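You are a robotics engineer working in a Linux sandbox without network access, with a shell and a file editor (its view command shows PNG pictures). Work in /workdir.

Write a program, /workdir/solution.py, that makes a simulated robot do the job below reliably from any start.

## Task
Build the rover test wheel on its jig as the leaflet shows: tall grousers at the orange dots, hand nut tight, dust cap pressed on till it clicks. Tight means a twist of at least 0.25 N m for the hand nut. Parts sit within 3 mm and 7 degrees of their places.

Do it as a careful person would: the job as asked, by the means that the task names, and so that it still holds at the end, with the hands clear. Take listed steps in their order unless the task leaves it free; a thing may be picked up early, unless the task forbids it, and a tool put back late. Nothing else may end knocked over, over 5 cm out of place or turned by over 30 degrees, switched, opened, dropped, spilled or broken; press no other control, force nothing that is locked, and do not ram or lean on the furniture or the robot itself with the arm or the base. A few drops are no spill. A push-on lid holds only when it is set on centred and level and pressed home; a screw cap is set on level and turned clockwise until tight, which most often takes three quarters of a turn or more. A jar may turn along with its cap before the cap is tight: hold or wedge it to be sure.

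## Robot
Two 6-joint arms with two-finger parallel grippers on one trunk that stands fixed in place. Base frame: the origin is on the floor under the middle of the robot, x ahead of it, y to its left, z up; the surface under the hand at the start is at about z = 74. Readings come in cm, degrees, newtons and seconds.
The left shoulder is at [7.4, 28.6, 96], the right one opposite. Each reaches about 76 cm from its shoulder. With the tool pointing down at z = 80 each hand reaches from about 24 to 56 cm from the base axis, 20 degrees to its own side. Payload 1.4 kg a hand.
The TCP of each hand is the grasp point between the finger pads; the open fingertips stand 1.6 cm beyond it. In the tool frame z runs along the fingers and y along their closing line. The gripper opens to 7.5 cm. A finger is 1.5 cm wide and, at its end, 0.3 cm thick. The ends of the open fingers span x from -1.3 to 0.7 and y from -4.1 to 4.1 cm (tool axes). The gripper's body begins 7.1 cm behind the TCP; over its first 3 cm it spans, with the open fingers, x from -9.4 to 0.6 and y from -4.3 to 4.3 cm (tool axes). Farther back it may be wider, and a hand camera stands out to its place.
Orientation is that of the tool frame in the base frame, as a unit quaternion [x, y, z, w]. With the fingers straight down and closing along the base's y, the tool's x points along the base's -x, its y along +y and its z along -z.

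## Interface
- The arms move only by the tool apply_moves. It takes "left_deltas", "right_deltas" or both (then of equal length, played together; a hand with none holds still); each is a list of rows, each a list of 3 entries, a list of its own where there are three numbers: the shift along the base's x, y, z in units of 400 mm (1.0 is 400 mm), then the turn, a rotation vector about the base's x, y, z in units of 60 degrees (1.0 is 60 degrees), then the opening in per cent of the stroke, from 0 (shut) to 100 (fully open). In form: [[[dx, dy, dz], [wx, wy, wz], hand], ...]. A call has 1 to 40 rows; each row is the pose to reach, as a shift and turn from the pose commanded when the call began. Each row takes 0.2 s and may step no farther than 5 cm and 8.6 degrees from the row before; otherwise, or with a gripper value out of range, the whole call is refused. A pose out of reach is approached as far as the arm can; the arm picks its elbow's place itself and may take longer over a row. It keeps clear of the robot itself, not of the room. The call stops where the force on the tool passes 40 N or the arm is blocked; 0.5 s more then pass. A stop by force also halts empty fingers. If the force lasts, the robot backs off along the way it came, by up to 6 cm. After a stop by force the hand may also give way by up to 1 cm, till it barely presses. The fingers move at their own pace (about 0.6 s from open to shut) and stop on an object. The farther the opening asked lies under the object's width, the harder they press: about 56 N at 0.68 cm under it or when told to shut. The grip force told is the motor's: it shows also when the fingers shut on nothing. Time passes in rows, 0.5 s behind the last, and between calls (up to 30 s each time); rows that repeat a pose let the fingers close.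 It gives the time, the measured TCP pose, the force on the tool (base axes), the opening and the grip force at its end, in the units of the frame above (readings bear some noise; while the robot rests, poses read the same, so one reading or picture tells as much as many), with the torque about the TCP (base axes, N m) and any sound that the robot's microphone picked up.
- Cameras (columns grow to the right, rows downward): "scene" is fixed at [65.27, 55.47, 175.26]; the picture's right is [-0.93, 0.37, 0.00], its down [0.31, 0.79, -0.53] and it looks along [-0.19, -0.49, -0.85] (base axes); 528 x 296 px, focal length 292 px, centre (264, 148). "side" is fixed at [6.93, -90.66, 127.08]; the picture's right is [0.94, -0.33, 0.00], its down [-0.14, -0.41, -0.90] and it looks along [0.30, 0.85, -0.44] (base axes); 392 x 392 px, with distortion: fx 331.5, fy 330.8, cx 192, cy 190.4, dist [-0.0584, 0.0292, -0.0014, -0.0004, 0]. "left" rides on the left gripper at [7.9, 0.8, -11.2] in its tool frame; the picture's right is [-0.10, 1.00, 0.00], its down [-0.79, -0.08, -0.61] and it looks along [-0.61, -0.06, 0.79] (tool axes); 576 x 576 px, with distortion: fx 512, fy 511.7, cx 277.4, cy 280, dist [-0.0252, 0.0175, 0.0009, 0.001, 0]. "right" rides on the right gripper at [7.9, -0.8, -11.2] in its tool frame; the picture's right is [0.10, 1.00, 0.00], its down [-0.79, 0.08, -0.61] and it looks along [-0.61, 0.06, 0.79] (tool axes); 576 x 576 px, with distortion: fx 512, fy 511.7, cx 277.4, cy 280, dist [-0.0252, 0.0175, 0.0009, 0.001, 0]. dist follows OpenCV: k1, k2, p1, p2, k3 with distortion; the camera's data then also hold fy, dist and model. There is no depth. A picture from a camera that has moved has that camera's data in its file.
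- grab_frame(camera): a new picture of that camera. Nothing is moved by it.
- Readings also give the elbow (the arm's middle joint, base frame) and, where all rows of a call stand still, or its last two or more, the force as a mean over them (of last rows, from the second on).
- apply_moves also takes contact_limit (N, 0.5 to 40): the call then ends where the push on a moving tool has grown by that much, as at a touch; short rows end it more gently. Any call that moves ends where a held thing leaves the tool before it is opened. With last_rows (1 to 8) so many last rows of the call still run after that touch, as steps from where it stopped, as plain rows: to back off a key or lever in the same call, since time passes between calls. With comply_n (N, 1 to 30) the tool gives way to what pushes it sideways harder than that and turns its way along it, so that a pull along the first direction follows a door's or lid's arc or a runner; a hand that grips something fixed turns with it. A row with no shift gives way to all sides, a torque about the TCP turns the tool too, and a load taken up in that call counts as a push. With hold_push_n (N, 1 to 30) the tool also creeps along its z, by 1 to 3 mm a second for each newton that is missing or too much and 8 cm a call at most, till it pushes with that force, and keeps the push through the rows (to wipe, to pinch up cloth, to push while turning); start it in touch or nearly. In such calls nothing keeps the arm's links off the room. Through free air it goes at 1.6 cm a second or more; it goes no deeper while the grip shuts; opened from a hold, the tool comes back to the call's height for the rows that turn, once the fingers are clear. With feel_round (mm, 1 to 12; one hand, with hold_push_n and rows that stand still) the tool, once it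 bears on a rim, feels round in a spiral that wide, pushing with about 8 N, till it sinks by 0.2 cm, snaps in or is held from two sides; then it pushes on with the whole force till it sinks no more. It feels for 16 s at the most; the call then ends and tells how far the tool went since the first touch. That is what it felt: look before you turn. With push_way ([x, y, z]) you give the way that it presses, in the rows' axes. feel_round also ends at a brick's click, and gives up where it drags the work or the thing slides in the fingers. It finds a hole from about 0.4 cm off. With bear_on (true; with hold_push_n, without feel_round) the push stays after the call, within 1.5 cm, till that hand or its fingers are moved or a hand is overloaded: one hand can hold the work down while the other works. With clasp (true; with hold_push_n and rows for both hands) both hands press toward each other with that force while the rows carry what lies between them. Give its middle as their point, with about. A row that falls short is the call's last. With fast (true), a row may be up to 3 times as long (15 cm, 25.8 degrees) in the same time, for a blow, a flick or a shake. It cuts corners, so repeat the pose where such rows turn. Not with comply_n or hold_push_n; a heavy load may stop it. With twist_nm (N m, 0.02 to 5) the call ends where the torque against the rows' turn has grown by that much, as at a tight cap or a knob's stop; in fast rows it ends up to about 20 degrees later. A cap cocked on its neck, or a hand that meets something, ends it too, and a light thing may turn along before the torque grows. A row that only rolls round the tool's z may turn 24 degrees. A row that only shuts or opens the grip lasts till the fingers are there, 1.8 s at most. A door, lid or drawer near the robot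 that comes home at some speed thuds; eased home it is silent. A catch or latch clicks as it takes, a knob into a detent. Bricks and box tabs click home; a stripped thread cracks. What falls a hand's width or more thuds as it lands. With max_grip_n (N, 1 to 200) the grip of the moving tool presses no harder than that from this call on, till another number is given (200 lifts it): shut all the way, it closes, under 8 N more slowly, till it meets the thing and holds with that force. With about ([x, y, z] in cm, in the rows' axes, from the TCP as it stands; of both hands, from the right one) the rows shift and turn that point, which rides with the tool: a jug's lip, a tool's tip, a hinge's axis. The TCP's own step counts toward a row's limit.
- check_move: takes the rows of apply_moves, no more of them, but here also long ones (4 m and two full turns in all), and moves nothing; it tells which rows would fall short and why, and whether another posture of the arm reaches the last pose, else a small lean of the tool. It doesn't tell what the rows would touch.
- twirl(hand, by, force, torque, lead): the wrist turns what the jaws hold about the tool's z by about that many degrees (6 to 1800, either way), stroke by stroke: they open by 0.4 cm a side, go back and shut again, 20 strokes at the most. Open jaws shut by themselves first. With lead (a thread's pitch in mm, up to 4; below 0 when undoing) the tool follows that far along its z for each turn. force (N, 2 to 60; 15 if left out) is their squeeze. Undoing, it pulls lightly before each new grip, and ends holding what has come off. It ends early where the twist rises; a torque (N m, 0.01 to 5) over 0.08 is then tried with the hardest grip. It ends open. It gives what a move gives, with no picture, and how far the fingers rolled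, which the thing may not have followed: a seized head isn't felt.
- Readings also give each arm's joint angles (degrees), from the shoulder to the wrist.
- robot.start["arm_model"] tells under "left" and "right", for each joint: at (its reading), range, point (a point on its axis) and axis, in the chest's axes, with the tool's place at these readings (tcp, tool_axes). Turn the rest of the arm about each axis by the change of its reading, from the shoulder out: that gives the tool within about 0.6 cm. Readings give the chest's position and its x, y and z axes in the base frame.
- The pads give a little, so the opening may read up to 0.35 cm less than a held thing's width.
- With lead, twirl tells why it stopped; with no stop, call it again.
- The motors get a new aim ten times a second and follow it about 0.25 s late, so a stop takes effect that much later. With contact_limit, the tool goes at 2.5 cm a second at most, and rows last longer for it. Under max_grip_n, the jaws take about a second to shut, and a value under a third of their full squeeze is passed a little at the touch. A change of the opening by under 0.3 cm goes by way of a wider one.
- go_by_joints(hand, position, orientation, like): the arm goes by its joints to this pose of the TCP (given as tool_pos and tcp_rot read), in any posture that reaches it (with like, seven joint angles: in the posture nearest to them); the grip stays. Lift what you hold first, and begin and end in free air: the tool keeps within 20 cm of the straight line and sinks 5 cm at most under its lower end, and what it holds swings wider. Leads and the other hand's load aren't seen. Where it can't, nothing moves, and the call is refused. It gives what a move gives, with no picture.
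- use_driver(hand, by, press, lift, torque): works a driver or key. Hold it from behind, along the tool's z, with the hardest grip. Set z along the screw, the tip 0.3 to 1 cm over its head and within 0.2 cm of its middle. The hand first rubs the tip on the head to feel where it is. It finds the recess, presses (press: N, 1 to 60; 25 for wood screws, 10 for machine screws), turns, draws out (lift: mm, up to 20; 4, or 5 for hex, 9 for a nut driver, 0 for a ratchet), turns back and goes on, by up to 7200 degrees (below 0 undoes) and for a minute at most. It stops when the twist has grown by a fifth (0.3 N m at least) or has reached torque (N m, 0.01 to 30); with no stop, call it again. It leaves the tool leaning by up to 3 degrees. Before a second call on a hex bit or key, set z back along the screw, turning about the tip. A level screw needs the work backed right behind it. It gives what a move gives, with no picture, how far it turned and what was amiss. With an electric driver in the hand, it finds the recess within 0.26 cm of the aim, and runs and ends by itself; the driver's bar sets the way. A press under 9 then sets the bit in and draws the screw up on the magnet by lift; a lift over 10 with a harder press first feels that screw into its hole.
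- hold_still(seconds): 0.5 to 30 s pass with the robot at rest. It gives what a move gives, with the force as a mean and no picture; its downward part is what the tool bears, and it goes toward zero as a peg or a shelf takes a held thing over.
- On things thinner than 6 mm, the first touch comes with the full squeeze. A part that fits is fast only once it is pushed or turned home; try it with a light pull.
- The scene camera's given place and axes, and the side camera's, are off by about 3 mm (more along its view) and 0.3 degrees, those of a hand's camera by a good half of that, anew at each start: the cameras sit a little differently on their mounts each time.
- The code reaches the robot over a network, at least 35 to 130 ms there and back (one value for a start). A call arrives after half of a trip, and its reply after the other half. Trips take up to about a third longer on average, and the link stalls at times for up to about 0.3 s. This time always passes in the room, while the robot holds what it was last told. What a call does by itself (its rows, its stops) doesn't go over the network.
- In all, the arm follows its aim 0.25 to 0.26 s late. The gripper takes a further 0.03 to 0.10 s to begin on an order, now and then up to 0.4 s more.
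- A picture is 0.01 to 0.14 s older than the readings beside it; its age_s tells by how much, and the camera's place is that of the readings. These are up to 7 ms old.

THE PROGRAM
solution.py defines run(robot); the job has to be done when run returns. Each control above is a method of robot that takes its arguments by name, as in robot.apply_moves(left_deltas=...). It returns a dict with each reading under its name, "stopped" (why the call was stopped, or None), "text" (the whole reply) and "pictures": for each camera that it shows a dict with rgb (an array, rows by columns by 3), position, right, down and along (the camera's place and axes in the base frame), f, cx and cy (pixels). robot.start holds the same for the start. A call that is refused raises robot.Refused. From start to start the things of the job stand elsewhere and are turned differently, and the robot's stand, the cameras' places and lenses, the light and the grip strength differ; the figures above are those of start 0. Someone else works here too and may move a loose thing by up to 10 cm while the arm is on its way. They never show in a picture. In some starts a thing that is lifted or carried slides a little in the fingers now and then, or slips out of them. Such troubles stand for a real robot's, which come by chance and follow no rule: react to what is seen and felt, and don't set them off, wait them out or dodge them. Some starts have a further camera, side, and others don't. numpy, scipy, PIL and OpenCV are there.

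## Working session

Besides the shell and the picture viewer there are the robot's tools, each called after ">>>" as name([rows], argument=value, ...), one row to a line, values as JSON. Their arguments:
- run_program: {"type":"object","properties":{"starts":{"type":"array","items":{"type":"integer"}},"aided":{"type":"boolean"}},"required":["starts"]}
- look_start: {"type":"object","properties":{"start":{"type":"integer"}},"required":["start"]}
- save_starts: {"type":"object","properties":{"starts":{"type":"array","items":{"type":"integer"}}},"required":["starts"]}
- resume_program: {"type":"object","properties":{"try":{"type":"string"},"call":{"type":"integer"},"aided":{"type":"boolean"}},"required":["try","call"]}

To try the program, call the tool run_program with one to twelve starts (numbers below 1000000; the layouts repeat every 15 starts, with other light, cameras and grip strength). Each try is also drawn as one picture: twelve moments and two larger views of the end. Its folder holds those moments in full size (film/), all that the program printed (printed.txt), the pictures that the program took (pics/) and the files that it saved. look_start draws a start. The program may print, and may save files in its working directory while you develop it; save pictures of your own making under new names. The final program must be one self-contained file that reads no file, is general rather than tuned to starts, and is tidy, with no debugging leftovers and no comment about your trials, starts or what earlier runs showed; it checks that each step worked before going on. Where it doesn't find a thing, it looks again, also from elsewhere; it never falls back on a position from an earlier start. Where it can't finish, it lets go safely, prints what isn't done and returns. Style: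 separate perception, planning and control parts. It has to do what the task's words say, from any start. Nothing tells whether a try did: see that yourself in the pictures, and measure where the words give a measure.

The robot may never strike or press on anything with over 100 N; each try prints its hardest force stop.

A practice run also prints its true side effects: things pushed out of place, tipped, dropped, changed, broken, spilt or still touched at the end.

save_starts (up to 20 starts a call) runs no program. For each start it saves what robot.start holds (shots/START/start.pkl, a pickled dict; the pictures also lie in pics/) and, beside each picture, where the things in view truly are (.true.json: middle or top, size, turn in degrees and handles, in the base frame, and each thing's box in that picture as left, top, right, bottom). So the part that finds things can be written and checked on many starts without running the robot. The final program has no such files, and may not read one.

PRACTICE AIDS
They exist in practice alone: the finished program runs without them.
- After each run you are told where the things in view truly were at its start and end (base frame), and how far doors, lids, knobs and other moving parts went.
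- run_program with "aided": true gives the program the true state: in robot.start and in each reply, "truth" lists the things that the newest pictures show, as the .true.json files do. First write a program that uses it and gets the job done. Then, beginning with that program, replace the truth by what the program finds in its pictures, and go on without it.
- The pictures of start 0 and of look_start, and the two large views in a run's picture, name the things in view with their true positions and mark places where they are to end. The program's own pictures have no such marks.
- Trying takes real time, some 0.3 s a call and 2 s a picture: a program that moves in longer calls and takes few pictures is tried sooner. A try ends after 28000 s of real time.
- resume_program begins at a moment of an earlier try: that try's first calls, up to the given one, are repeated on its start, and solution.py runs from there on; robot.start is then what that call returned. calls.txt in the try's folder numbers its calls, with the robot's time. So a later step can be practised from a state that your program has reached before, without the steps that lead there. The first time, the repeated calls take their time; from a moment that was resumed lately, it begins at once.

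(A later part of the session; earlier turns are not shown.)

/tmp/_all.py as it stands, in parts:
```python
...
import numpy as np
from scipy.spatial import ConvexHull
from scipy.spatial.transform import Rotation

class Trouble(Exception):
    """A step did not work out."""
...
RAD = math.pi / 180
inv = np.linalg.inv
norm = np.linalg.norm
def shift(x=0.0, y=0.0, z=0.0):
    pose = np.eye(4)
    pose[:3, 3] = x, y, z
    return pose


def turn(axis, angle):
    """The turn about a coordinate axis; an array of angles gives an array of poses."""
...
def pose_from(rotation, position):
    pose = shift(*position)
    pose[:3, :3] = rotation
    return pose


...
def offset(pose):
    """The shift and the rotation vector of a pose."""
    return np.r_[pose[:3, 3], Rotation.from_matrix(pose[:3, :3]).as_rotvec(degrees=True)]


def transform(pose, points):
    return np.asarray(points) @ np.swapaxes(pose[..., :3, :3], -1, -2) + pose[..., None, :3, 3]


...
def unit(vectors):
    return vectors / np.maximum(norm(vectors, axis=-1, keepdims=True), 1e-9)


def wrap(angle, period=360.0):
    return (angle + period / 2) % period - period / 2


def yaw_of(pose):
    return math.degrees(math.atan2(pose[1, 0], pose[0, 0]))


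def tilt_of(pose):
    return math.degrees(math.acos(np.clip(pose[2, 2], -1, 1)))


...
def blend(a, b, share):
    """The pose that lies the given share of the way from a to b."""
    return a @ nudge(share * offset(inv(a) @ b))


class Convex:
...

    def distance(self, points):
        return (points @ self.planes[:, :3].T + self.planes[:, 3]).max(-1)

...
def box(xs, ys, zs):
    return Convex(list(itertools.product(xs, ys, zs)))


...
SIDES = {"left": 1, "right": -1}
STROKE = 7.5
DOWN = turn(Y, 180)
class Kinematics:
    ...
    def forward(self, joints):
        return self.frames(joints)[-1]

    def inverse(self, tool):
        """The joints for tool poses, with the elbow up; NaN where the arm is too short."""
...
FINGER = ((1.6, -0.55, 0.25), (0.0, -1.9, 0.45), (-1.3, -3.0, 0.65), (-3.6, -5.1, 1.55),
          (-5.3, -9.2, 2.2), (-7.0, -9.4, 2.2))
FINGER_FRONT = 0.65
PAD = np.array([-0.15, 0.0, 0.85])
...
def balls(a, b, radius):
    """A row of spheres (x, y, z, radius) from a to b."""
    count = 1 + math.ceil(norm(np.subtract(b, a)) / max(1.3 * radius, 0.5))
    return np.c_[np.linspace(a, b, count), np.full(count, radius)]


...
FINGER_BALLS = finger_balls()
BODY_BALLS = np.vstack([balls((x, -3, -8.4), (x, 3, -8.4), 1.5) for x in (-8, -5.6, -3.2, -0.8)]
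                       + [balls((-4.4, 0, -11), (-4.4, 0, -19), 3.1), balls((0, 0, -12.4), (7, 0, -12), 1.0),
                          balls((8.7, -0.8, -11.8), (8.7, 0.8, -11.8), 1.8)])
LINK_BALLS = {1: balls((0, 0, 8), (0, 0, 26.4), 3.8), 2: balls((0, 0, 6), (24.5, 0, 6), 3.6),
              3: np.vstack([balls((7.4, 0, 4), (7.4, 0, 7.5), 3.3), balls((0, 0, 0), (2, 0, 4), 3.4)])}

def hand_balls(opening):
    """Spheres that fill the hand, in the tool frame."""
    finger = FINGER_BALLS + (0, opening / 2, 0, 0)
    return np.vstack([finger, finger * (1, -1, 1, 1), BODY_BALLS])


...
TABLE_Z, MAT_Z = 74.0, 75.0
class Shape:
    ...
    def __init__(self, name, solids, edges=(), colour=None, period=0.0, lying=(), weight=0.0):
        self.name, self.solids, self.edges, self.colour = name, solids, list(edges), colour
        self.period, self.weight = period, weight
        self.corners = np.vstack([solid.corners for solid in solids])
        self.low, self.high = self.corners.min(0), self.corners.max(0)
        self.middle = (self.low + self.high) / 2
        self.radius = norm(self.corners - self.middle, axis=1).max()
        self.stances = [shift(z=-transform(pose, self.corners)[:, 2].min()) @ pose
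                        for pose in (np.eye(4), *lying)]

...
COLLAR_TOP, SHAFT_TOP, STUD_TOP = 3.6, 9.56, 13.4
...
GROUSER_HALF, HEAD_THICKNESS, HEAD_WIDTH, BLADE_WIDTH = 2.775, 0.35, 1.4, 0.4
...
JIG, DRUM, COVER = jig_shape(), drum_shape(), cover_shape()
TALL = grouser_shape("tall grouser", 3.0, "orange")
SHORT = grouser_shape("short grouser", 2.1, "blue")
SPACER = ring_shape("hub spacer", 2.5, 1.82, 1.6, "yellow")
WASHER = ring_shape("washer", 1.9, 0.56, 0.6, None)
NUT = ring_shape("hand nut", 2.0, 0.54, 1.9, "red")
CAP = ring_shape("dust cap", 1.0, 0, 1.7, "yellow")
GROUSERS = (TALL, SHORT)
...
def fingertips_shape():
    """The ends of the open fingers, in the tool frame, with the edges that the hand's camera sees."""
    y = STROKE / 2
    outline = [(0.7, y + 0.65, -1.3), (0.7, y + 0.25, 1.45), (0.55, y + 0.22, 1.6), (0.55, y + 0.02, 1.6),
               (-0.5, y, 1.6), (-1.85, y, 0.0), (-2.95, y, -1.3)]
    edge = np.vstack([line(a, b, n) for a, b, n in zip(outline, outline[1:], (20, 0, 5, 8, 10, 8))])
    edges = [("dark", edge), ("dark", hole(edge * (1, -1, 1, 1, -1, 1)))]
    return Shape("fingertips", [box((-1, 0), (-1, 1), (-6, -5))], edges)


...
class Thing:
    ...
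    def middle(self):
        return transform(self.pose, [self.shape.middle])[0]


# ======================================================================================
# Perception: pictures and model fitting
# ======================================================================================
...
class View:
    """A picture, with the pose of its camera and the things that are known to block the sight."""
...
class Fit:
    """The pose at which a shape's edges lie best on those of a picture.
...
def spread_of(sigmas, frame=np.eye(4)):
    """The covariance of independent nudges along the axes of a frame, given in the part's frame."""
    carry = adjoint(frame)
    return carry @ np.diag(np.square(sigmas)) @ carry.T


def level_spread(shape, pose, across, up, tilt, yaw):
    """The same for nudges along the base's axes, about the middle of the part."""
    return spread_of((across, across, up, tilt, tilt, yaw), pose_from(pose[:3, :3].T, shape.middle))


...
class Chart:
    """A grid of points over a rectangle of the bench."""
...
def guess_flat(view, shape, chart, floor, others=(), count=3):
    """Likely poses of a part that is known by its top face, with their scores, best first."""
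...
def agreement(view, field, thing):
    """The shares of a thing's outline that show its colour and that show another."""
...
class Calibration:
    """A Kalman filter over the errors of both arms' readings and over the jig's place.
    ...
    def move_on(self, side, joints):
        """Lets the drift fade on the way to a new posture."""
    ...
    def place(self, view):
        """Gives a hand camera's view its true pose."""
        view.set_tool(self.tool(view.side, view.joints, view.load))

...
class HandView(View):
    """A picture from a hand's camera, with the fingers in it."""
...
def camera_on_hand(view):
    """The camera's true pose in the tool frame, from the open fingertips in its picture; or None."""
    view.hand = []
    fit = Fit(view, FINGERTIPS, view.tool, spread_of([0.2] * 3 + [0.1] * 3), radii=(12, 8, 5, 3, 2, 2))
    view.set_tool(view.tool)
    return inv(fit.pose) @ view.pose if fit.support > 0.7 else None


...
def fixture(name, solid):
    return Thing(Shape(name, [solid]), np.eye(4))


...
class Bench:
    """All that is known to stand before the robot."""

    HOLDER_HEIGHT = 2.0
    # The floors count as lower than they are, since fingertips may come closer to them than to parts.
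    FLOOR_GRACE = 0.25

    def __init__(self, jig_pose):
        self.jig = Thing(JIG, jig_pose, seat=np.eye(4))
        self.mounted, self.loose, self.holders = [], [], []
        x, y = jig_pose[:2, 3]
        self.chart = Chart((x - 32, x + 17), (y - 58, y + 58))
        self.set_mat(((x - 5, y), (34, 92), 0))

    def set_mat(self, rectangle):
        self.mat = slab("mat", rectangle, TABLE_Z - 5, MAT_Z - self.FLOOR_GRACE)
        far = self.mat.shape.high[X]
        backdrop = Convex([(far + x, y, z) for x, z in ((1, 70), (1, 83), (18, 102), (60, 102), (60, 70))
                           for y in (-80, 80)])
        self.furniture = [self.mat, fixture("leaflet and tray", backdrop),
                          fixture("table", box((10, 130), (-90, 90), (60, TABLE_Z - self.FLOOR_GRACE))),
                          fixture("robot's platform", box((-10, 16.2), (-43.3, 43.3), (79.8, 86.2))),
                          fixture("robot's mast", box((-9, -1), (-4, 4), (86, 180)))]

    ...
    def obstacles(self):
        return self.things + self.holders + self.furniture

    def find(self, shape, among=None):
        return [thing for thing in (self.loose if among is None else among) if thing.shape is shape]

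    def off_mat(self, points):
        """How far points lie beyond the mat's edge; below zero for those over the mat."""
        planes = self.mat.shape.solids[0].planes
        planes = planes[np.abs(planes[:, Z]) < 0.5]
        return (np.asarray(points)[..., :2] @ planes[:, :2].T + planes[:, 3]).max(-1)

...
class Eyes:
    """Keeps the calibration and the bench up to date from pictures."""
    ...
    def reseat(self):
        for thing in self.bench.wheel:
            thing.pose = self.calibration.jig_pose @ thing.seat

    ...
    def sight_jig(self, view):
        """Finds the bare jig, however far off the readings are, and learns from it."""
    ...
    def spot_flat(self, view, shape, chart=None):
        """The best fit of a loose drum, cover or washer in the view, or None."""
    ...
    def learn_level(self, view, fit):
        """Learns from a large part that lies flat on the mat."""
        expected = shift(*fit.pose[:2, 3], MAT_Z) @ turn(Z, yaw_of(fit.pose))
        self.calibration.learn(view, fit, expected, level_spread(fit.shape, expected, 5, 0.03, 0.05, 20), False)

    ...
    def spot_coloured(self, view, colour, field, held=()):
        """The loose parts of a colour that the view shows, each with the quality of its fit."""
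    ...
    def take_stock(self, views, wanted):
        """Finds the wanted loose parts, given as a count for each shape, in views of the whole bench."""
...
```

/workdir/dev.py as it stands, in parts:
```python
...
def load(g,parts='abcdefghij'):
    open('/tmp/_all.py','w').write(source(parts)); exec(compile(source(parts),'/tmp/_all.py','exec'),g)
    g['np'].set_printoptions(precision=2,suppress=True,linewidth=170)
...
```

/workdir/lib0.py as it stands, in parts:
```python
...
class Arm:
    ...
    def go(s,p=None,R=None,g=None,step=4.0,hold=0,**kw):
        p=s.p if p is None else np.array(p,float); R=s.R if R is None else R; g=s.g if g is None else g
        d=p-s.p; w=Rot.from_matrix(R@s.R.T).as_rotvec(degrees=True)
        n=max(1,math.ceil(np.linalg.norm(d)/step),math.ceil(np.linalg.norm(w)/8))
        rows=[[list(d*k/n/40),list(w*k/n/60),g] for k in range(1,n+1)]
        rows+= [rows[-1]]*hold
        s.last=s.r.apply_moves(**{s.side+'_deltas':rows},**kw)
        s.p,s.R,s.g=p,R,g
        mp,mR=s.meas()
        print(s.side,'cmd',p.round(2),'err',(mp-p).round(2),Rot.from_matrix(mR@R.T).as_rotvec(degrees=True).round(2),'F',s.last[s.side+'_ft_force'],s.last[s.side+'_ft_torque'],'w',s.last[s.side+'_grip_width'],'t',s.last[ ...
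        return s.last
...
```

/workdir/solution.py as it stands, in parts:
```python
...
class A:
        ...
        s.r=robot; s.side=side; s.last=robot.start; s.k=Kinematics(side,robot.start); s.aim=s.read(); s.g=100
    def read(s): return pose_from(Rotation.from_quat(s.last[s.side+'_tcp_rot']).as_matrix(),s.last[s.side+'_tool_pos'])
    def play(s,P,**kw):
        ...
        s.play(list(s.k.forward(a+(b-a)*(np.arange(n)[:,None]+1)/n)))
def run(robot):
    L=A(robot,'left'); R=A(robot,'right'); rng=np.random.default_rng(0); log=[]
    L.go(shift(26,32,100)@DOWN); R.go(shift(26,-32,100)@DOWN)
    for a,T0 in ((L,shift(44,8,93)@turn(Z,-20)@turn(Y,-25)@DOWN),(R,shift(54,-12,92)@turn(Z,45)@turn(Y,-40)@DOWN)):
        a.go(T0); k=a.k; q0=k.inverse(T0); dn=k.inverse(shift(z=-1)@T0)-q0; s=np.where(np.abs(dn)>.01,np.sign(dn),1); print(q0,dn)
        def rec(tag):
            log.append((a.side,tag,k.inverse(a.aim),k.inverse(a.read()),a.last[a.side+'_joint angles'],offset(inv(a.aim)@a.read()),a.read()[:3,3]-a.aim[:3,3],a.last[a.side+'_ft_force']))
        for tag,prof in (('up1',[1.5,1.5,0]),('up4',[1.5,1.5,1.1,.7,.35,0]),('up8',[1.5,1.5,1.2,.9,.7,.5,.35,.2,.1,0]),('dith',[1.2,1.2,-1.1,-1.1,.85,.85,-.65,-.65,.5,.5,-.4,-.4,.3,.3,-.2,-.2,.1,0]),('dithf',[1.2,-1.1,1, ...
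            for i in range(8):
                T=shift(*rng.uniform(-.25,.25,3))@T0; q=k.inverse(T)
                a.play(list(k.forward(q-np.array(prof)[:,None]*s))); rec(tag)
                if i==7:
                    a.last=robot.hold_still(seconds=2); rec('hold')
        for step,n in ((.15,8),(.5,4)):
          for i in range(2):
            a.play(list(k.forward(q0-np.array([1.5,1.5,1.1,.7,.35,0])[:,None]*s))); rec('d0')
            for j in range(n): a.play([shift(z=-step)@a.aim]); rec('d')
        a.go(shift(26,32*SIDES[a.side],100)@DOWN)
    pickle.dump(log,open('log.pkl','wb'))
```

View /workdir/v/a.png

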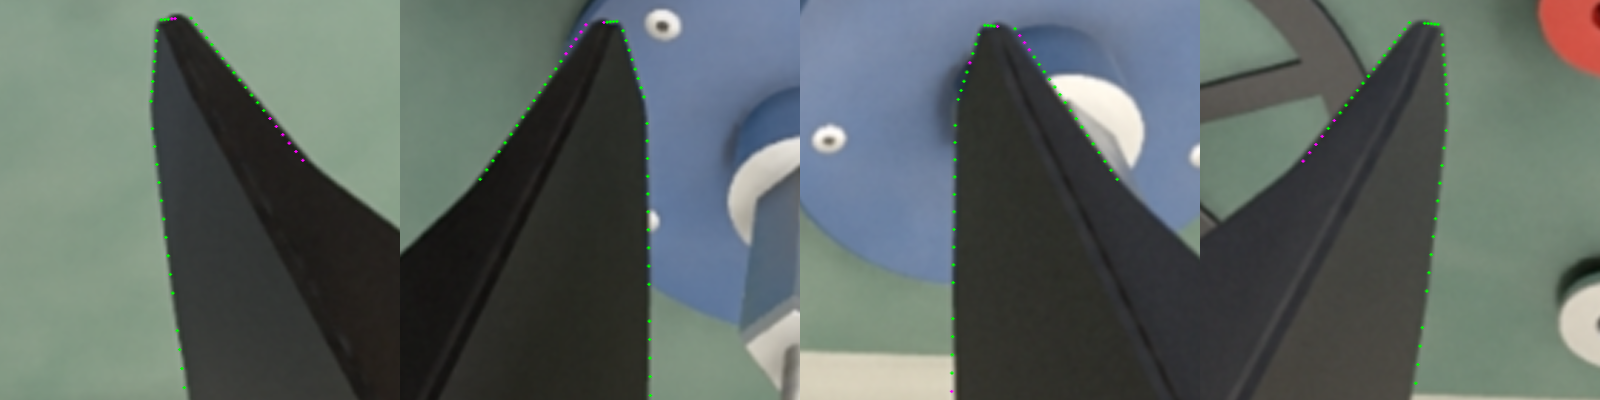

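```bash
cd /workdir && python3 - <<'EOF'
s=open('src/c_parts.py').read()
s=s.replace('''    outline = [(0.7, y + 0.65, -1.3), (0.7, y + 0.25, 1.45), (0.55, y + 0.22, 1.6), (0.55, y + 0.02, 1.6),
               (-0.5, y, 1.6), (-1.85, y, 0.0), (-2.95, y, -1.3)]''','''    outline = [(0.7, y + 0.66, -1.25), (0.7, y + 0.24, 1.5), (0.55, y + 0.22, 1.66), (0.55, y + 0.02, 1.66),
               (-0.5, y, 1.66), (-1.85, y, 0.06), (-2.95, y, -1.25)]''')
s=s.replace('''        self.stances = [shift(''','''        if period == 360:
            self.symmetries = turn(X, [0, 180])
        else:
            self.symmetries = turn(Z, np.arange(0, 360, period or 15))
        self.stances = [shift(''')
s=s.replace('''    def distance(self, points):
        return np.min([solid''','''    def stance_of(self, pose):
        """The number of the stance that is nearest to the pose."""
        ups = (pose @ self.symmetries)[:, 2, :3]
        return int(np.argmax([(ups @ stance[2, :3]).max() for stance in self.stances]))

    def distance(self, points):
        return np.min([solid''')
open('src/c_parts.py','w').write(s)

s=open('src/b_robot.py').read()
a=s.index('def hand_balls')
s=s[:a]+'''HAND_BALLS = np.vstack([FINGER_BALLS, FINGER_BALLS * (1, -1, 1, 1), BODY_BALLS])
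HAND_SLIDES = np.repeat([0.5, -0.5, 0.0], [len(FINGER_BALLS), len(FINGER_BALLS), len(BODY_BALLS)])
'''
s=s.replace('balls((8.7, -0.8, -11.8), (8.7, 0.8, -11.8), 1.8)])\nLINK_BALLS = {1: balls((0, 0, 8), (0, 0, 26.4), 3.8), 2: balls((0, 0, 6), (24.5, 0, 6), 3.6),','balls((8.7, -0.8, -11.8), (8.7, 0.8, -11.8), 1.8)])\nLINK_BALLS = {1: balls((0, 0, 0), (0, 0, 26.4), 4.2), 2: balls((0, 0, 6), (24.5, 0, 6), 3.6),')
open('src/b_robot.py','w').write(s)

s=open('src/e_bench.py').read()
s=s.replace('''    # The floors count as lower than they are, since fingertips may come closer to them than to parts.
    FLOOR_GRACE = 0.25
''','')
s=s.replace('MAT_Z - self.FLOOR_GRACE)','MAT_Z)')
s=s.replace('''        self.furniture = [self.mat, fixture("leaflet and tray", backdrop),
                          fixture("table", box((10, 130), (-90, 90), (60, TABLE_Z - self.FLOOR_GRACE))),
                          fixture("robot's platform", box((-10, 16.2), (-43.3, 43.3), (79.8, 86.2))),
''','''        self.floors = [self.mat, fixture("table", box((10, 130), (-90, 90), (60, TABLE_Z)))]
        self.furniture = [fixture("leaflet and tray", backdrop),
                          fixture("robot's platform", box((-10, 16.2), (-43.3, 43.3), (79.8, 86.2))),
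''')
s=s.replace('fit.support > 0.7 else None','fit.support > 0.65 else None')
s+='''
    def refresh(self, view, held=()):
        """Brings the coloured loose parts up to date with a view. Gives those that it shows."""
        bench, shown = self.bench, []
        for colour, shapes in self.COLOURED.items():
            known = [thing for thing in bench.loose if thing.shape in shapes]
            if not known:
                continue
            field = self.field(view, colour, held)
            found = [thing for quality, thing in self.spot_coloured(view, colour, field, held) if quality > 0.5]
            for thing in known:
                twins = [new for new in found if new.shape is thing.shape and norm(new.middle - thing.middle) < 2]
                hits, misses = agreement(view, field, thing)
                if twins:
                    thing.pose = twins[0].pose
                    found.remove(twins[0])
                    shown.append(thing)
                elif misses > 0.25 and misses > 4 * hits:
                    bench.loose.remove(thing)
            bench.loose += found
            shown += found
        return shown

    def sight_loose(self, view, thing):
        """Brings a loose part, and those around it, up to date. Tells whether the view shows it."""
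        shown = self.refresh(view)
        if thing.shape.colour:
            return thing in shown
        x, y = thing.middle[:2]
        fit = self.spot_flat(view, thing.shape, Chart((x - 24, x + 24), (y - 24, y + 24)))
        if fit:
            if thing.shape is not WASHER:
                self.learn_level(view, fit)
            thing.pose = max(fit.pose @ thing.shape.symmetries, key=lambda pose: np.trace(inv(thing.pose) @ pose))
        return fit is not None

    def sight_held(self, view, held):
        """Measures where a part, given in the tool frame, sits in the fingers. Tells whether it could."""
        pinch = shift(*PAD)
        slack = spread_of((0.25, 0.1, 0.25, 1.0, 3.0, 2.0), inv(held.pose) @ pinch)

        def attempt(slide):
            guess = view.tool @ pinch @ slide @ inv(pinch) @ held.pose
            return Fit(view, held.shape, guess, slack, self.bench.wheel, (12, 8, 5, 3, 2, 2))

        best = attempt(np.eye(4))
        if best.support < 0.8:
            down = -view.tool[2, :3]
            slides = [shift(*(down * drop)) @ turn(Y, swing) for drop in (0, 0.6) for swing in (-20, -10, 0, 10, 20)]
            best = max([best, *map(attempt, slides)], key=lambda fit: fit.count * fit.support)
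        if best.support < 0.45 or best.count < 20:
            return None
        held.pose = inv(view.tool) @ best.pose
        return best

    def sight_seated(self, view, shape, pose, highest):
        """Fits a part that should lie at the pose or up to so much above it; gives the fit or None."""
        slack = level_spread(shape, pose, 0.08, 0.4, 1.0, 2.0)
        fits = [self.fit(view, shape, shift(z=lift) @ pose, slack, self.bench.things, True)
                for lift in np.arange(0, highest + 0.3, 0.5)]
        best = max(fits, key=lambda fit: fit.count * fit.support ** 2)
        return best if best.support > 0.5 and best.count > 15 else None
'''
open('src/e_bench.py','w').write(s)
EOF
cat > src/f_planning.py <<'EOF'


# ======================================================================================
# Planning: grips
# ======================================================================================

TILTS = np.arange(-60, 46, 7.5)
GROUSER_GRIP_DEPTH = 1.8


class Grip:
    """A pinch of a part: the tool's pose in the part's frame, and the part's width there."""

    def __init__(self, point, heading, tilt, width, cost=0.0, frame=np.eye(4), press=0.0):
        """The pads meet over the point, with the fingertips down at its height.

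        The hand leans by the tilt: below zero it points along the heading with its camera low.
        """
        tool = turn(Z, heading) @ turn(Y, tilt) @ DOWN
        pad, *tips = transform(tool, [PAD, (FINGER_FRONT, 0, 1.6), (FINGER[0][1], 0, 1.6)])
        lowest = min(tip[Z] for tip in tips)
        self.pose = inv(frame) @ shift(*np.subtract(point, (pad[X], pad[Y], lowest))) @ tool
        self.width, self.opening, self.press = width, max(width, HEAD_WIDTH) + 1.5, press
        self.cost = cost + abs(tilt + 20) / 80


def grips_for(shape, stance):
    """The ways to pinch a part that rests in this stance, but for those that its symmetries give."""
    length, height = shape.high[X], shape.high[Z]
    if shape is DRUM:
        return [Grip((4.7, 0, height - 1.7), heading, tilt, 1.4, cost)
                for heading, cost in ((180, 0.0), (0, 1.0)) for tilt in TILTS]
    if shape is COVER:
        return [Grip((0, 0, 0.5), heading, tilt, 4.76) for heading in range(0, 72, 18) for tilt in TILTS]
    if shape not in GROUSERS:
        return [Grip((0, 0, -0.45 if shape is WASHER else 0.2), 0, tilt, 2 * length) for tilt in TILTS]
    if stance == 0:
        z = height - GROUSER_GRIP_DEPTH
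        ways = [((0.2, 0, z), 0, HEAD_WIDTH, 0.4), ((0.2, 0, z), 180, HEAD_WIDTH, 0.2),
                ((length / 2, 0, z), 90, length, 0.0), ((length / 2, 0, z), -90, length, 0.0)]
        return [Grip(point, heading, tilt, width, cost) for point, heading, width, cost in ways for tilt in TILTS]
    grips = []
    for sign, tilt in itertools.product((1, -1), np.arange(-55, 41, 5.0)):
        along = sign * np.clip(tilt / 20, -1, 1) * 1.3
        if stance == 1:
            grips.append(Grip((along, 0, length - 1.55), 90 - 90 * sign, tilt, BLADE_WIDTH, frame=turn(Y, -90)))
        else:
            grips.append(Grip((length / 2, along, -0.15), 90 * sign, tilt, length, frame=turn(X, 90), press=0.3))
    return grips


class Place:
    """A pose where a part is taken up or let go, and how far it has to move straight up from there."""

    def __init__(self, pose, rise, cost=0.0, thing=None, seat=None):
        self.pose, self.rise, self.cost, self.thing, self.seat = pose, rise, cost, thing, seat


class Transfer:
    """One pick and place. `taken` and `put` are the tool's poses in the frames of the two places."""

    def __init__(self, cost, arm, grip, source, taken, target, put):
        self.cost, self.arm, self.grip = cost, arm, grip
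        self.source, self.taken, self.target, self.put = source, taken, target, put


# ======================================================================================
# Planning: room for the arms
# ======================================================================================

def least_distances(centres, radii, things, cap):
    """For each row of spheres, the least distance to any of the things, up to the cap."""
    flat, spans = centres.reshape(-1, 3), np.broadcast_to(radii, centres.shape[:2]).ravel()
    gaps = np.full(len(flat), float(cap))
    low = np.flatnonzero(flat[:, Z] - spans < MAT_Z + STUD_TOP + 2 + cap)
    for thing in things:
        corners = transform(thing.pose, thing.shape.corners)
        near = low if corners[:, Z].max() < MAT_Z + STUD_TOP + 2 else np.arange(len(flat))
        for axis in (Y, X, Z):
            values, reach = flat[near, axis], spans[near] + cap
            near = near[(values > corners[:, axis].min() - reach) & (values < corners[:, axis].max() + reach)]
        if len(near):
            found = thing.shape.distance(transform(inv(thing.pose), flat[near])) - spans[near]
            gaps[near] = np.minimum(gaps[near], found)
    return gaps.reshape(centres.shape[:2]).min(1)


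def ball_gaps(centres, radii, other_centres, other_radii):
    gaps = norm(centres[..., :, None, :] - other_centres[..., None, :, :], axis=-1)
    return (gaps - radii[:, None] - other_radii).min((-1, -2))


class Planner:
    """Finds poses, routes and transfers that the arms can reach with room to spare."""

    LEAST_ROOM, LEAST_SLACK, STAGING_COST = 0.3, 3.0, 2.5
    CLUTTER_TOP = MAT_Z + 5.5
    LINK_RADII = np.concatenate([spheres[:, 3] for spheres in LINK_BALLS.values()])
    # Fingertips may come down to the floor; the rest of the hand keeps well off it.
    FLOOR_GRACE = np.where(HAND_SLIDES == 0, -0.3, np.where(HAND_BALLS[:, Z] > 0.5, 0.7, 0.1))

    def __init__(self, bench, arms):
        self.bench, self.arms = bench, arms
        self.random = np.random.default_rng(0)
        self.shunned = []

    def spheres(self, arm, joints, opening):
        """The centres of the spheres of the hand and of the links."""
        frames = arm.chain.frames(joints)
        local = HAND_BALLS[:, :3] + (np.reshape(opening, (-1, 1)) * HAND_SLIDES)[..., None] * (0, 1, 0)
        links = [transform(frames[k], spheres[:, :3]) for k, spheres in LINK_BALLS.items()]
        return transform(arm.tool_at(joints), local), np.concatenate(links, 1)

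    def room(self, arm, joints, opening, ignore=(), held=None, other_arm=False, cap=1.5):
        """The least distance between the arm and all else, for each row of joints."""
        hand, links = self.spheres(arm, joints, opening)
        things = [thing for thing in self.bench.obstacles() if thing not in ignore]
        radii, body, own = HAND_BALLS[:, 3], HAND_SLIDES == 0, len(LINK_BALLS[1]) + len(LINK_BALLS[2]) - 1
        gaps = [least_distances(hand, radii + 0.3 * body, things, cap),
                least_distances(hand, radii - self.FLOOR_GRACE, self.bench.floors, cap),
                least_distances(links[:, 2:], self.LINK_RADII[2:] + 0.5, things + self.bench.floors, cap),
                ball_gaps(hand[:, body], radii[body], links[:, :own], self.LINK_RADII[:own] + 1.0)]
        if held:
            points = transform(arm.tool_at(joints) @ held.pose, np.unique(held.shape.corners.round(), axis=0))
            gaps.append(least_distances(points, 0.3, things + self.bench.floors, cap))
        if other_arm:
            other = self.other(arm)
            theirs = np.concatenate(self.spheres(other, other.joints[None], other.opening), 1)[0]
            big = np.r_[radii, self.LINK_RADII]
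            mine = np.concatenate([hand, links], 1)
            gaps.append(ball_gaps(mine[:, big > 0.6], big[big > 0.6], theirs[big > 0.6], big[big > 0.6] + 2.0))
        return np.min(gaps, axis=0)

    def other(self, arm):
        return next(other for other in self.arms if other is not arm)

    def pose_costs(self, arm, tools, opening, rises=(0.0,), ignore=(), held=None):
        """What it costs to have the tool at each pose and straight above it; inf where it cannot be."""
        shape = tools.shape[:-2]
        tools, opening = tools.reshape(-1, 4, 4), np.broadcast_to(opening, shape).ravel()
        rises = np.broadcast_to(rises, shape + np.shape(rises)[-1:]).reshape(len(tools), -1)
        live = np.flatnonzero(tools[:, 2, 2] < -0.3)
        for side, pose in self.shunned:
            if side == arm.side:
                live = live[norm((tools[live] - pose)[:, :3] * (8, 8, 8, 1), axis=(1, 2)) > 3.5]
        raised = np.repeat(tools[live, None], rises.shape[1], 1)
        raised[..., 2, 3] += rises[live]
        joints = arm.joints_for(raised)
        slack = arm.chain.slack(joints).min(1)
        live, joints, slack = (values[slack > self.LEAST_SLACK] for values in (live, joints, slack))
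        room = np.full(len(live), np.inf)
        for level in range(rises.shape[1]):
            rows = np.flatnonzero(room > self.LEAST_ROOM)
            for some in np.array_split(rows, 1 + len(rows) // 1000) if len(rows) else ():
                found = self.room(arm, joints[some, level], opening[live[some]], ignore, held)
                room[some] = np.minimum(room[some], found)
        comfort = np.maximum(12 - slack, 0) / 10 + np.abs(joints[:, 0, 4:]) @ (1 / 150, 1 / 250)
        costs = np.full(len(tools), np.inf)
        costs[live] = np.where(room > self.LEAST_ROOM, comfort + np.maximum(1.0 - room, 0), np.inf)
        return costs.reshape(shape)

    def raised(self, arm, joints, height):
        """Joints that lift the tool by about this much, letting it tilt a little."""
        weights = np.array([1, 1, 1, 0.1, 0.1, 0.1])
        jacobian = arm.chain.jacobian(joints) * weights[:, None]
        up = np.r_[arm.chain.forward(joints)[2, :3], 0, 0, 0]
        step = np.linalg.solve(jacobian.T @ jacobian + 0.004 * np.eye(6), jacobian.T @ up)
        return joints + step * height

    def route(self, arm, goal, opening, ignore=()):
        """A smooth way to the goal joints, high over the parts, and the room along it."""
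        start, shares = arm.joints, np.linspace(0, 1, 41)[:, None]
        low, high = np.minimum(arm.chain.LOW + 2, start), np.maximum(arm.chain.HIGH - 2, start)
        low[2] = min(arm.chain.STRETCHED + 12, start[2])
        lifts = sorted(itertools.product((0, 5, 11, 18, 28), repeat=2), key=lambda pair: sum(pair) + max(pair))
        detours = [(self.raised(arm, start, a), self.raised(arm, goal, b)) for a, b in lifts]
        detours += [(self.raised(arm, start, 15) + self.random.normal(0, 18, 6),
                     self.raised(arm, goal, 15) + self.random.normal(0, 18, 6)) for _ in range(60)]
        best = None
        for count, (first, second) in enumerate(detours):
            path = np.clip((1 - shares) ** 3 * start + 3 * shares * (1 - shares) * ((1 - shares) * first + shares * second)
                           + shares ** 3 * goal, low, high)
            room = self.room(arm, path, opening, ignore, arm.held, other_arm=True, cap=4.0)
            tools = arm.tool_at(path)
            points = np.vstack([[PAD], transform(arm.held.pose, arm.held.shape.corners)]) if arm.held else [PAD]
            height = transform(tools, points)[..., Z].min(1) - self.CLUTTER_TOP
            ways = [np.maximum(norm(tools[:, :3, 3] - tools[k, :3, 3], axis=1) - 1, 0) for k in (0, -1)]
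            lack = [np.minimum(2.0, np.minimum(gap[0] + 0.25 * ways[0], gap[-1] + 0.25 * ways[1])) - gap
                    for gap in (room, height)]
            lack = max(lack[0].max(), 0.5 * lack[1].max())
            if best is None or lack < best[0] - 0.05:
                best = lack, path, room
            if best[0] < 0.2 or (count >= len(lifts) and best[0] < 0.8):
                break
        _, path, room = best
        if room.min() < min(room[0], room[-1], 0.5) - 0.25:
            raise Trouble(f"the {arm.side} arm has no free way")
        return path, room

    def viewpoints(self, arm, point, away, tilt=-10.0, heading=None):
        """Tool poses from which the camera sees the point from about this far away, best first."""
        bearing = math.degrees(math.atan2(*(point - arm.chain.base[:3, 3])[1::-1]))
        heading = bearing if heading is None else heading
        tools, costs = [], []
        for swing, lean, scale in itertools.product(range(-80, 81, 20), np.arange(-45, 31, 7.5), (0.7, 0.85, 1, 1.2)):
            tool = turn(Z, bearing + swing) @ turn(Y, lean) @ DOWN
            seen = transform(tool @ arm.camera, [unit(np.array([0, -0.3, 1])) * away * scale])[0]
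            tools.append(shift(*(point - seen)) @ tool)
            costs.append(abs(lean - tilt) / 20 + abs(wrap(bearing + swing - heading)) / 50 + 4 * abs(scale - 1))
        tools = np.array(tools)
        joints = arm.joints_for(tools)
        good = np.flatnonzero((arm.chain.slack(joints) > 6) & (tools[:, 2, 3] > self.CLUTTER_TOP + 3))
        if len(good):
            good = good[self.room(arm, joints[good], STROKE, held=arm.held, cap=4.0) > 3.0]
        return tools[good[np.argsort(np.array(costs)[good])]]

    def spread_out(self, arm, tools, count):
        """So many of the poses, as unlike in their joints as can be, in a short order."""
        joints, chosen = arm.joints_for(tools), [0]
        while len(chosen) < min(count, len(tools)):
            chosen.append(int(norm(joints[:, None] - joints[chosen], axis=2).min(1).argmax()))
        order = min(itertools.permutations(chosen[1:]),
                    key=lambda rest: np.abs(np.diff(joints[[0, *rest]], axis=0)).max(1).sum())
        return tools[[0, *order]]

    def look_before(self, arm, tool, thing):
        """A pose from which the open hand sees the thing well and gets to the grasp quickly."""
        options = [(abs(back - 6) / 4 + abs(up - 1.5) / 3 + abs(lean) / 15,
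                    shift(z=up) @ tool @ turn(Y, lean) @ shift(z=-back))
                   for back in (4.5, 6, 8, 11) for up in (0, 1.5, 3, 5) for lean in (0, -10, 10, -20, 20)]
        tools = np.array([pose for _, pose in options])
        costs = np.array([cost for cost, _ in options])
        corners = transform(thing.pose, thing.shape.corners if thing.shape.radius < 5 else [thing.shape.middle])
        seen = transform(inv(tools @ arm.camera), corners)
        good = (seen[..., Y] / seen[..., Z] > -0.5).all(1) & (arm.chain.slack(arm.joints_for(tools)) > 4)
        if good.any():
            good[good] = self.room(arm, arm.joints_for(tools[good]), STROKE) > 1.2
        if good.any():
            return tools[good][costs[good].argmin()]
        views = self.viewpoints(arm, thing.middle, 24, heading=yaw_of(tool) + 180)
        if not len(views):
            raise Trouble(f"the {arm.side} hand cannot see the {thing.shape.name}")
        return views[0]

    # ----- transfers

    def free_spots(self, clear, ignore=()):
        """A few places on the mat that are this far from everything."""
        bench = self.bench
        points = bench.chart.points[::4, ::4].reshape(-1, 2)
        points = points[bench.off_mat(points) < -3.5]
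        things = [thing for thing in bench.things + bench.holders if thing not in ignore]
        posts = np.stack([np.c_[points, np.full(len(points), MAT_Z + z)] for z in (0.2, 1.5, 4.0)], 1)
        room = least_distances(posts, 0.0, things, clear + 4)
        spots = []
        for wish in ((30, 0), (37, 17), (37, -17), (40, 32), (40, -32)):
            score = np.where(room > clear, room - 0.25 * norm(points - wish, axis=1), -np.inf)
            if np.isfinite(score.max()) and all(norm(points[score.argmax()] - spot) > 4 for spot in spots):
                spots.append(points[score.argmax()])
        return spots

    def stages(self, shape, stance, ignore=()):
        """Places on the mat where a part can be set down to be taken up anew."""
        rest = shape.stances[stance]
        rest = shift(*-transform(rest, [shape.middle])[0, :2]) @ rest
        return [Place(shift(x, y, MAT_Z) @ turn(Z, yaw) @ rest, 3.0)
                for x, y in self.free_spots(shape.radius + 1.5, ignore)
                for yaw in np.arange(0, max(shape.period, 1), 20)]

    def place_costs(self, arm, shape, grips, places, ignore=()):
        """For each grip and place: the cost of the best of the part's symmetries, and the tool there."""
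        local = shape.symmetries @ np.array([grip.pose for grip in grips])[:, None]
        tools = np.array([place.pose for place in places])[:, None] @ local[:, None]
        rises = np.array([place.rise for place in places])[:, None, None] * (0, 0.4, 1)
        openings = np.array([grip.opening for grip in grips])[:, None, None]
        costs = self.pose_costs(arm, tools, openings, rises, ignore)
        return (costs.min(2) + [place.cost for place in places],
                local[np.arange(len(grips))[:, None], costs.argmin(2)])

    def transfers(self, shape, stance, sources, targets, ignore=()):
        """The cheapest transfer from each source to each target; None where there is none."""
        table = [[None] * len(targets) for _ in sources]
        for arm in self.arms if sources and targets else ():
            grips = grips_for(shape, stance)
            if sources[0].thing:
                found = [self.place_costs(arm, shape, grips, [source], [source.thing]) for source in sources]
                take, taken = (np.concatenate(part, 1) for part in zip(*found))
                usable = np.flatnonzero(np.isfinite(take).any(1))
                if not len(usable):
                    continue
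                grips, take, taken = [grips[k] for k in usable], take[usable], taken[usable]
                give, put = self.place_costs(arm, shape, grips, targets, ignore)
            else:
                give, put = self.place_costs(arm, shape, grips, targets, ignore)
                usable = np.flatnonzero(np.isfinite(give).any(1))
                if not len(usable):
                    continue
                grips, give, put = [grips[k] for k in usable], give[usable], put[usable]
                take, taken = self.place_costs(arm, shape, grips, sources, ignore)
            own = np.array([grip.cost for grip in grips])
            blind = np.array([[place.seat is not None for place in targets]]) * np.array(
                [[max(0.0, -4 * (place.pose @ put[g, t])[2, 0] * -1 - 0.5) for t, place in enumerate(targets)]
                 for g in range(len(grips))])
            totals = (take + own[:, None])[:, :, None] + (give + blind)[:, None, :]
            for s, t in zip(*np.nonzero(np.isfinite(totals.min(0)))):
                g = totals[:, s, t].argmin()
                if table[s][t] is None or totals[g, s, t] < table[s][t].cost:
                    table[s][t] = Transfer(totals[g, s, t], arm, grips[g], sources[s], taken[g, s],
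                                           targets[t], put[g, t])
        return table

    def by_stages(self, source, targets):
        """The first transfer of the cheapest way over one or two stages, and that way's cost."""
        shape, ignore = source.thing.shape, [source.thing]
        stance = shape.stance_of(source.pose)
        upright = self.stages(shape, 0, ignore)
        onward = costs_of(self.transfers(shape, 0, upright, targets, ignore), targets).min(1, initial=np.inf)
        upright, onward = [place for place, cost in zip(upright, onward) if cost < np.inf], onward[onward < np.inf]
        first = self.transfers(shape, stance, [source], upright, ignore)[0]
        totals = costs_of([first], upright)[0] + onward + self.STAGING_COST
        if totals.min(initial=np.inf) == np.inf and upright:
            between = self.stages(shape, stance, ignore)
            second = costs_of(self.transfers(shape, stance, between, upright, ignore), upright)
            first = self.transfers(shape, stance, [source], between, ignore)[0]
            totals = costs_of([first], between)[0] + (second + onward).min(1) + 2 * self.STAGING_COST
        return (first[totals.argmin()], totals.min()) if totals.min(initial=np.inf) < np.inf else (None, np.inf)

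    def next_transfer(self, shape, targets):
        """The next pick and place that brings a part of this shape toward one of the targets."""
        sources = [Place(thing.pose, 4.0, thing=thing) for thing in self.bench.find(shape)]
        upright = [source for source in sources if shape.stance_of(source.pose) == 0]
        table = self.transfers(shape, 0, upright, targets)
        costs = costs_of(table, targets)
        pairs = zip(*linear_sum_assignment(np.minimum(costs, 2 * self.STAGING_COST + 1)))
        direct = min((table[s][t] for s, t in pairs if table[s][t]), key=lambda move: move.cost, default=None)
        if direct and direct.cost < self.STAGING_COST + 1.5:
            return direct
        options = [(direct, direct.cost)] if direct else []
        for source in sorted(sources, key=lambda source: source not in upright):
            options.append(self.by_stages(source, targets))
            if options[-1][0]:
                return min(options, key=lambda option: option[1])[0]
        if not direct:
            raise Trouble(f"no grip brings a {shape.name} to its place")
        return direct


def costs_of(table, targets):
    return np.array([[move.cost if move else np.inf for move in row] for row in table]).reshape(-1 if targets else len(table), len(targets))
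EOF
sed -i 's/^from scipy.spatial import ConvexHull/from scipy.optimize import linear_sum_assignment\nfrom scipy.spatial import ConvexHull/' src/a_geometry.py
cat > src/g_control.py <<'EOF'


# ======================================================================================
# Control
# ======================================================================================

class Link:
    """The connection to the robot, with its latest readings."""

    def __init__(self, robot):
        self.robot, self.readings = robot, dict(robot.start)

    def call(self, name, **arguments):
        try:
            reply = getattr(self.robot, name)(**arguments)
        except self.robot.Refused as refusal:
            raise Trouble(f"the robot refused: {refusal}") from refusal
        self.readings.update(reply)
        return reply

    def picture(self, camera):
        return self.call("grab_frame", camera=camera)["pictures"][camera]


class Arm:
    """Moves one arm to true poses, in spite of its reading errors and its friction.

    Joints stick, so each move ends with a run-up in which every joint turns the same way as it
    does in the descent that may follow; the lag behind the command is then known.
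    """

    FRICTION = np.array([0.16, 0.38, 0.1, 0.1, 0.3, 0.17])
    RUN_UP, RUN_UP_HEIGHT = np.array([0.7, 0.5, 0.0, 0.0, 1.0, 0.9]), 0.7
    ROW_LENGTH, ROW_TURN, MOST_ROWS = 4.6, 8.0, 40

    def __init__(self, link, side, calibration):
        self.link, self.side, self.calibration = link, side, calibration
        self.chain = calibration.chains[side]
        self.command = self.joints
        self.camera = self.camera_as_read = inv(self.pose_as_read) @ View(link.readings["pictures"][side]).pose
        self.asked_opening, self.held, self.lag = STROKE, None, np.zeros(6)

    def reading(self, name):
        return self.link.readings[f"{self.side}_{name}"]

    @property
    def pose_as_read(self):
        return pose_from(Rotation.from_quat(self.reading("tcp_rot")).as_matrix(), self.reading("tool_pos"))

    @property
    def joints(self):
        return self.chain.inverse(self.pose_as_read)

    @property
    def opening(self):
        return float(self.reading("grip_width"))

    @property
    def load(self):
        return self.held.shape.weight if self.held else 0.0

    @property
    def tool(self):
        return self.tool_at(self.joints)

    def tool_at(self, joints):
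        return self.calibration.tool(self.side, joints, self.load)

    def joints_for(self, tool):
        return self.calibration.joints(self.side, tool, self.load)

    def reachable(self, tools):
        joints = self.joints_for(np.asarray(tools))
        if self.chain.slack(joints).min() < 0.5:
            raise Trouble(f"a pose is out of the {self.side} arm's reach")
        return joints

    def look(self):
        """A picture from the hand's camera, placed as well as is known."""
        view = HandView(self.link.picture(self.side), self.side, self.joints, self.camera, self.opening, self.load)
        self.calibration.move_on(self.side, view.joints)
        self.calibration.place(view)
        return view

    def play(self, commands, openings=None, **options):
        """Sends joint commands as rows. Gives why the robot stopped, or None."""
        openings = np.broadcast_to(self.asked_opening if openings is None else openings, len(commands))
        for first in range(0, len(commands), self.MOST_ROWS):
            some = slice(first, first + self.MOST_ROWS)
            start, poses = self.chain.forward(self.command), self.chain.forward(np.array(commands[some]))
            turns = Rotation.from_matrix(poses[:, :3, :3] @ start[:3, :3].T).as_rotvec(degrees=True)
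            rows = [[((pose - start)[:3, 3] / 40).tolist(), (spin / 60).tolist(),
                     float(np.clip(100 * opening / STROKE, 0, 100))]
                    for pose, spin, opening in zip(poses, turns, openings[some])]
            reply = self.link.call("apply_moves", **{f"{self.side}_deltas": rows}, **options)
            self.command, self.asked_opening = np.array(commands[some][-1]), float(openings[some][-1])
            stopped = reply["stopped"] or ("out of reach" if "out of reach" in reply["text"] else None)
            if stopped:
                self.command = self.joints
                return stopped
        return None

    def timed(self, path, lengths):
        """Rows along a path of joints, no longer than the lengths given for its points."""
        poses = self.chain.forward(path)
        steps = inv(poses[:-1]) @ poses[1:]
        lengths = np.broadcast_to(np.minimum(lengths, self.ROW_LENGTH), len(path))[1:]
        turns = Rotation.from_matrix(steps[:, :3, :3]).magnitude() / RAD
        efforts = np.max([norm(steps[:, :3, 3], axis=1) / lengths, turns / np.minimum(self.ROW_TURN, 3 * lengths),
                          np.abs(np.diff(path, axis=0)).max(1) / 10], axis=0)
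        total = np.append(0, np.cumsum(efforts + 1e-9))
        marks = np.linspace(0, total[-1], 1 + math.ceil(total[-1]))[1:]
        return list(np.transpose([np.interp(marks, total, column) for column in path.T]))

    def run_up(self, goal):
        """The joints from which the goal is approached, and the lag with which it is then reached."""
        down = self.chain.inverse(shift(z=-0.2) @ self.chain.forward(goal)) - goal
        ways = np.where(down < -0.002, -1.0, 1.0)
        return goal - down * self.RUN_UP_HEIGHT / 0.2 - ways * self.RUN_UP, ways * self.FRICTION

    def go(self, goal, path=None, lengths=ROW_LENGTH, opening=None, onward=()):
        """Goes along the path, if one is given, to the goal joints, and on through the onward ones."""
        start, self.lag = self.run_up(goal)
        rows = []
        if path is not None:
            shares = np.linspace(0, 1, len(path))[:, None] ** 3
            rows = self.timed(path + (self.command - path[0]) * (1 - shares) + (start - goal) * shares, lengths)
        else:
            rows = self.timed(np.linspace(self.command, start, 5), 2.0)
        rows += [start] + [start + share * (goal + self.lag - start) for share in (0.45, 0.8, 1.0)]
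        rows += [joints + self.lag for joints in onward]
        self.free_move(rows, opening)

    def free_move(self, rows, opening=None):
        stopped = self.play(rows, opening)
        if stopped:
            raise Trouble(f"the {self.side} arm was stopped: {stopped}")
        self.command = self.joints + self.lag

    def straight(self, start, end, step):
        """Joints along a straight line of the tool, the last step shorter."""
        way = max(distance(start, end), norm(offset(inv(start) @ end)[3:]) / 6)
        count = max(1, math.ceil(way / step))
        shares = [(k + 1) / count for k in range(count - 1)] + ([1 - 0.3 / count] if way > 0.8 else []) + [1.0]
        return list(self.reachable([blend(start, end, share) for share in shares]))

    def lift(self, height, opening=None):
        """Goes straight up, as far as the arm reaches."""
        tool = self.tool
        joints = self.joints_for(np.array([shift(z=z) @ tool for z in np.linspace(0, height, 8)[1:]]))
        joints = joints[np.cumprod(self.chain.slack(joints) > 1) > 0]
        self.lag = self.lag * (1, -1, -1, -1, 1, 1)
        if len(joints):
            path = np.vstack([self.command, joints + self.lag])
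            self.free_move(self.timed(path, np.linspace(0.6, 3.0, len(path))), opening)

    def push(self, way, step=0.6, **options):
        """Moves the command by a shift, whatever the tool meets. Gives how far the tool went."""
        before, start = self.tool, self.tool_at(self.command - self.lag)
        rows = self.straight(start, shift(*way) @ start, step)
        self.play([joints + self.lag for joints in rows], **options)
        return self.tool[:3, 3] - before[:3, 3]

    def set_opening(self, opening, rows=1):
        openings = np.linspace(self.opening, opening, rows + 1)[1:]
        self.play([self.command] * rows, openings)
EOF
cat > src/h_task.py <<'EOF'


# ======================================================================================
# The task
# ======================================================================================

class Job:
    """The leaflet's steps."""

    def __init__(self, robot):
        self.link = Link(robot)
        jig_pose = self.rough_jig_pose()
        self.calibration = Calibration(robot.start, jig_pose)
        self.bench = Bench(jig_pose)
        self.eyes = Eyes(self.calibration, self.bench)
        self.arms = [Arm(self.link, side, self.calibration) for side in SIDES]
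        self.planner = Planner(self.bench, self.arms)
        self.wanted = {SPACER: 1, DRUM: 1, TALL: 5, SHORT: 5, COVER: 1, WASHER: 1, NUT: 1, CAP: 1}

    def rough_jig_pose(self):
        chart = Chart((22, 78), (-40, 40), 0.5)
        pictures = self.link.readings["pictures"]
        for camera in ("scene", "left", "right", "side"):
            if camera in pictures:
                guesses = guess_flat(View(pictures[camera]), JIG, chart, MAT_Z, count=1)
                if guesses and guesses[0][0] > 0.55:
                    return guesses[0][1]
        raise Trouble("the jig is not to be seen")

    # ----- getting about

    def travel(self, arm, tool, opening=None, ignore=(), onward=()):
        """Takes a hand to a pose by a free way, with the other arm out of the way."""
        self.park(self.planner.other(arm))
        self.go(arm, arm.reachable(tool), opening, ignore, onward)

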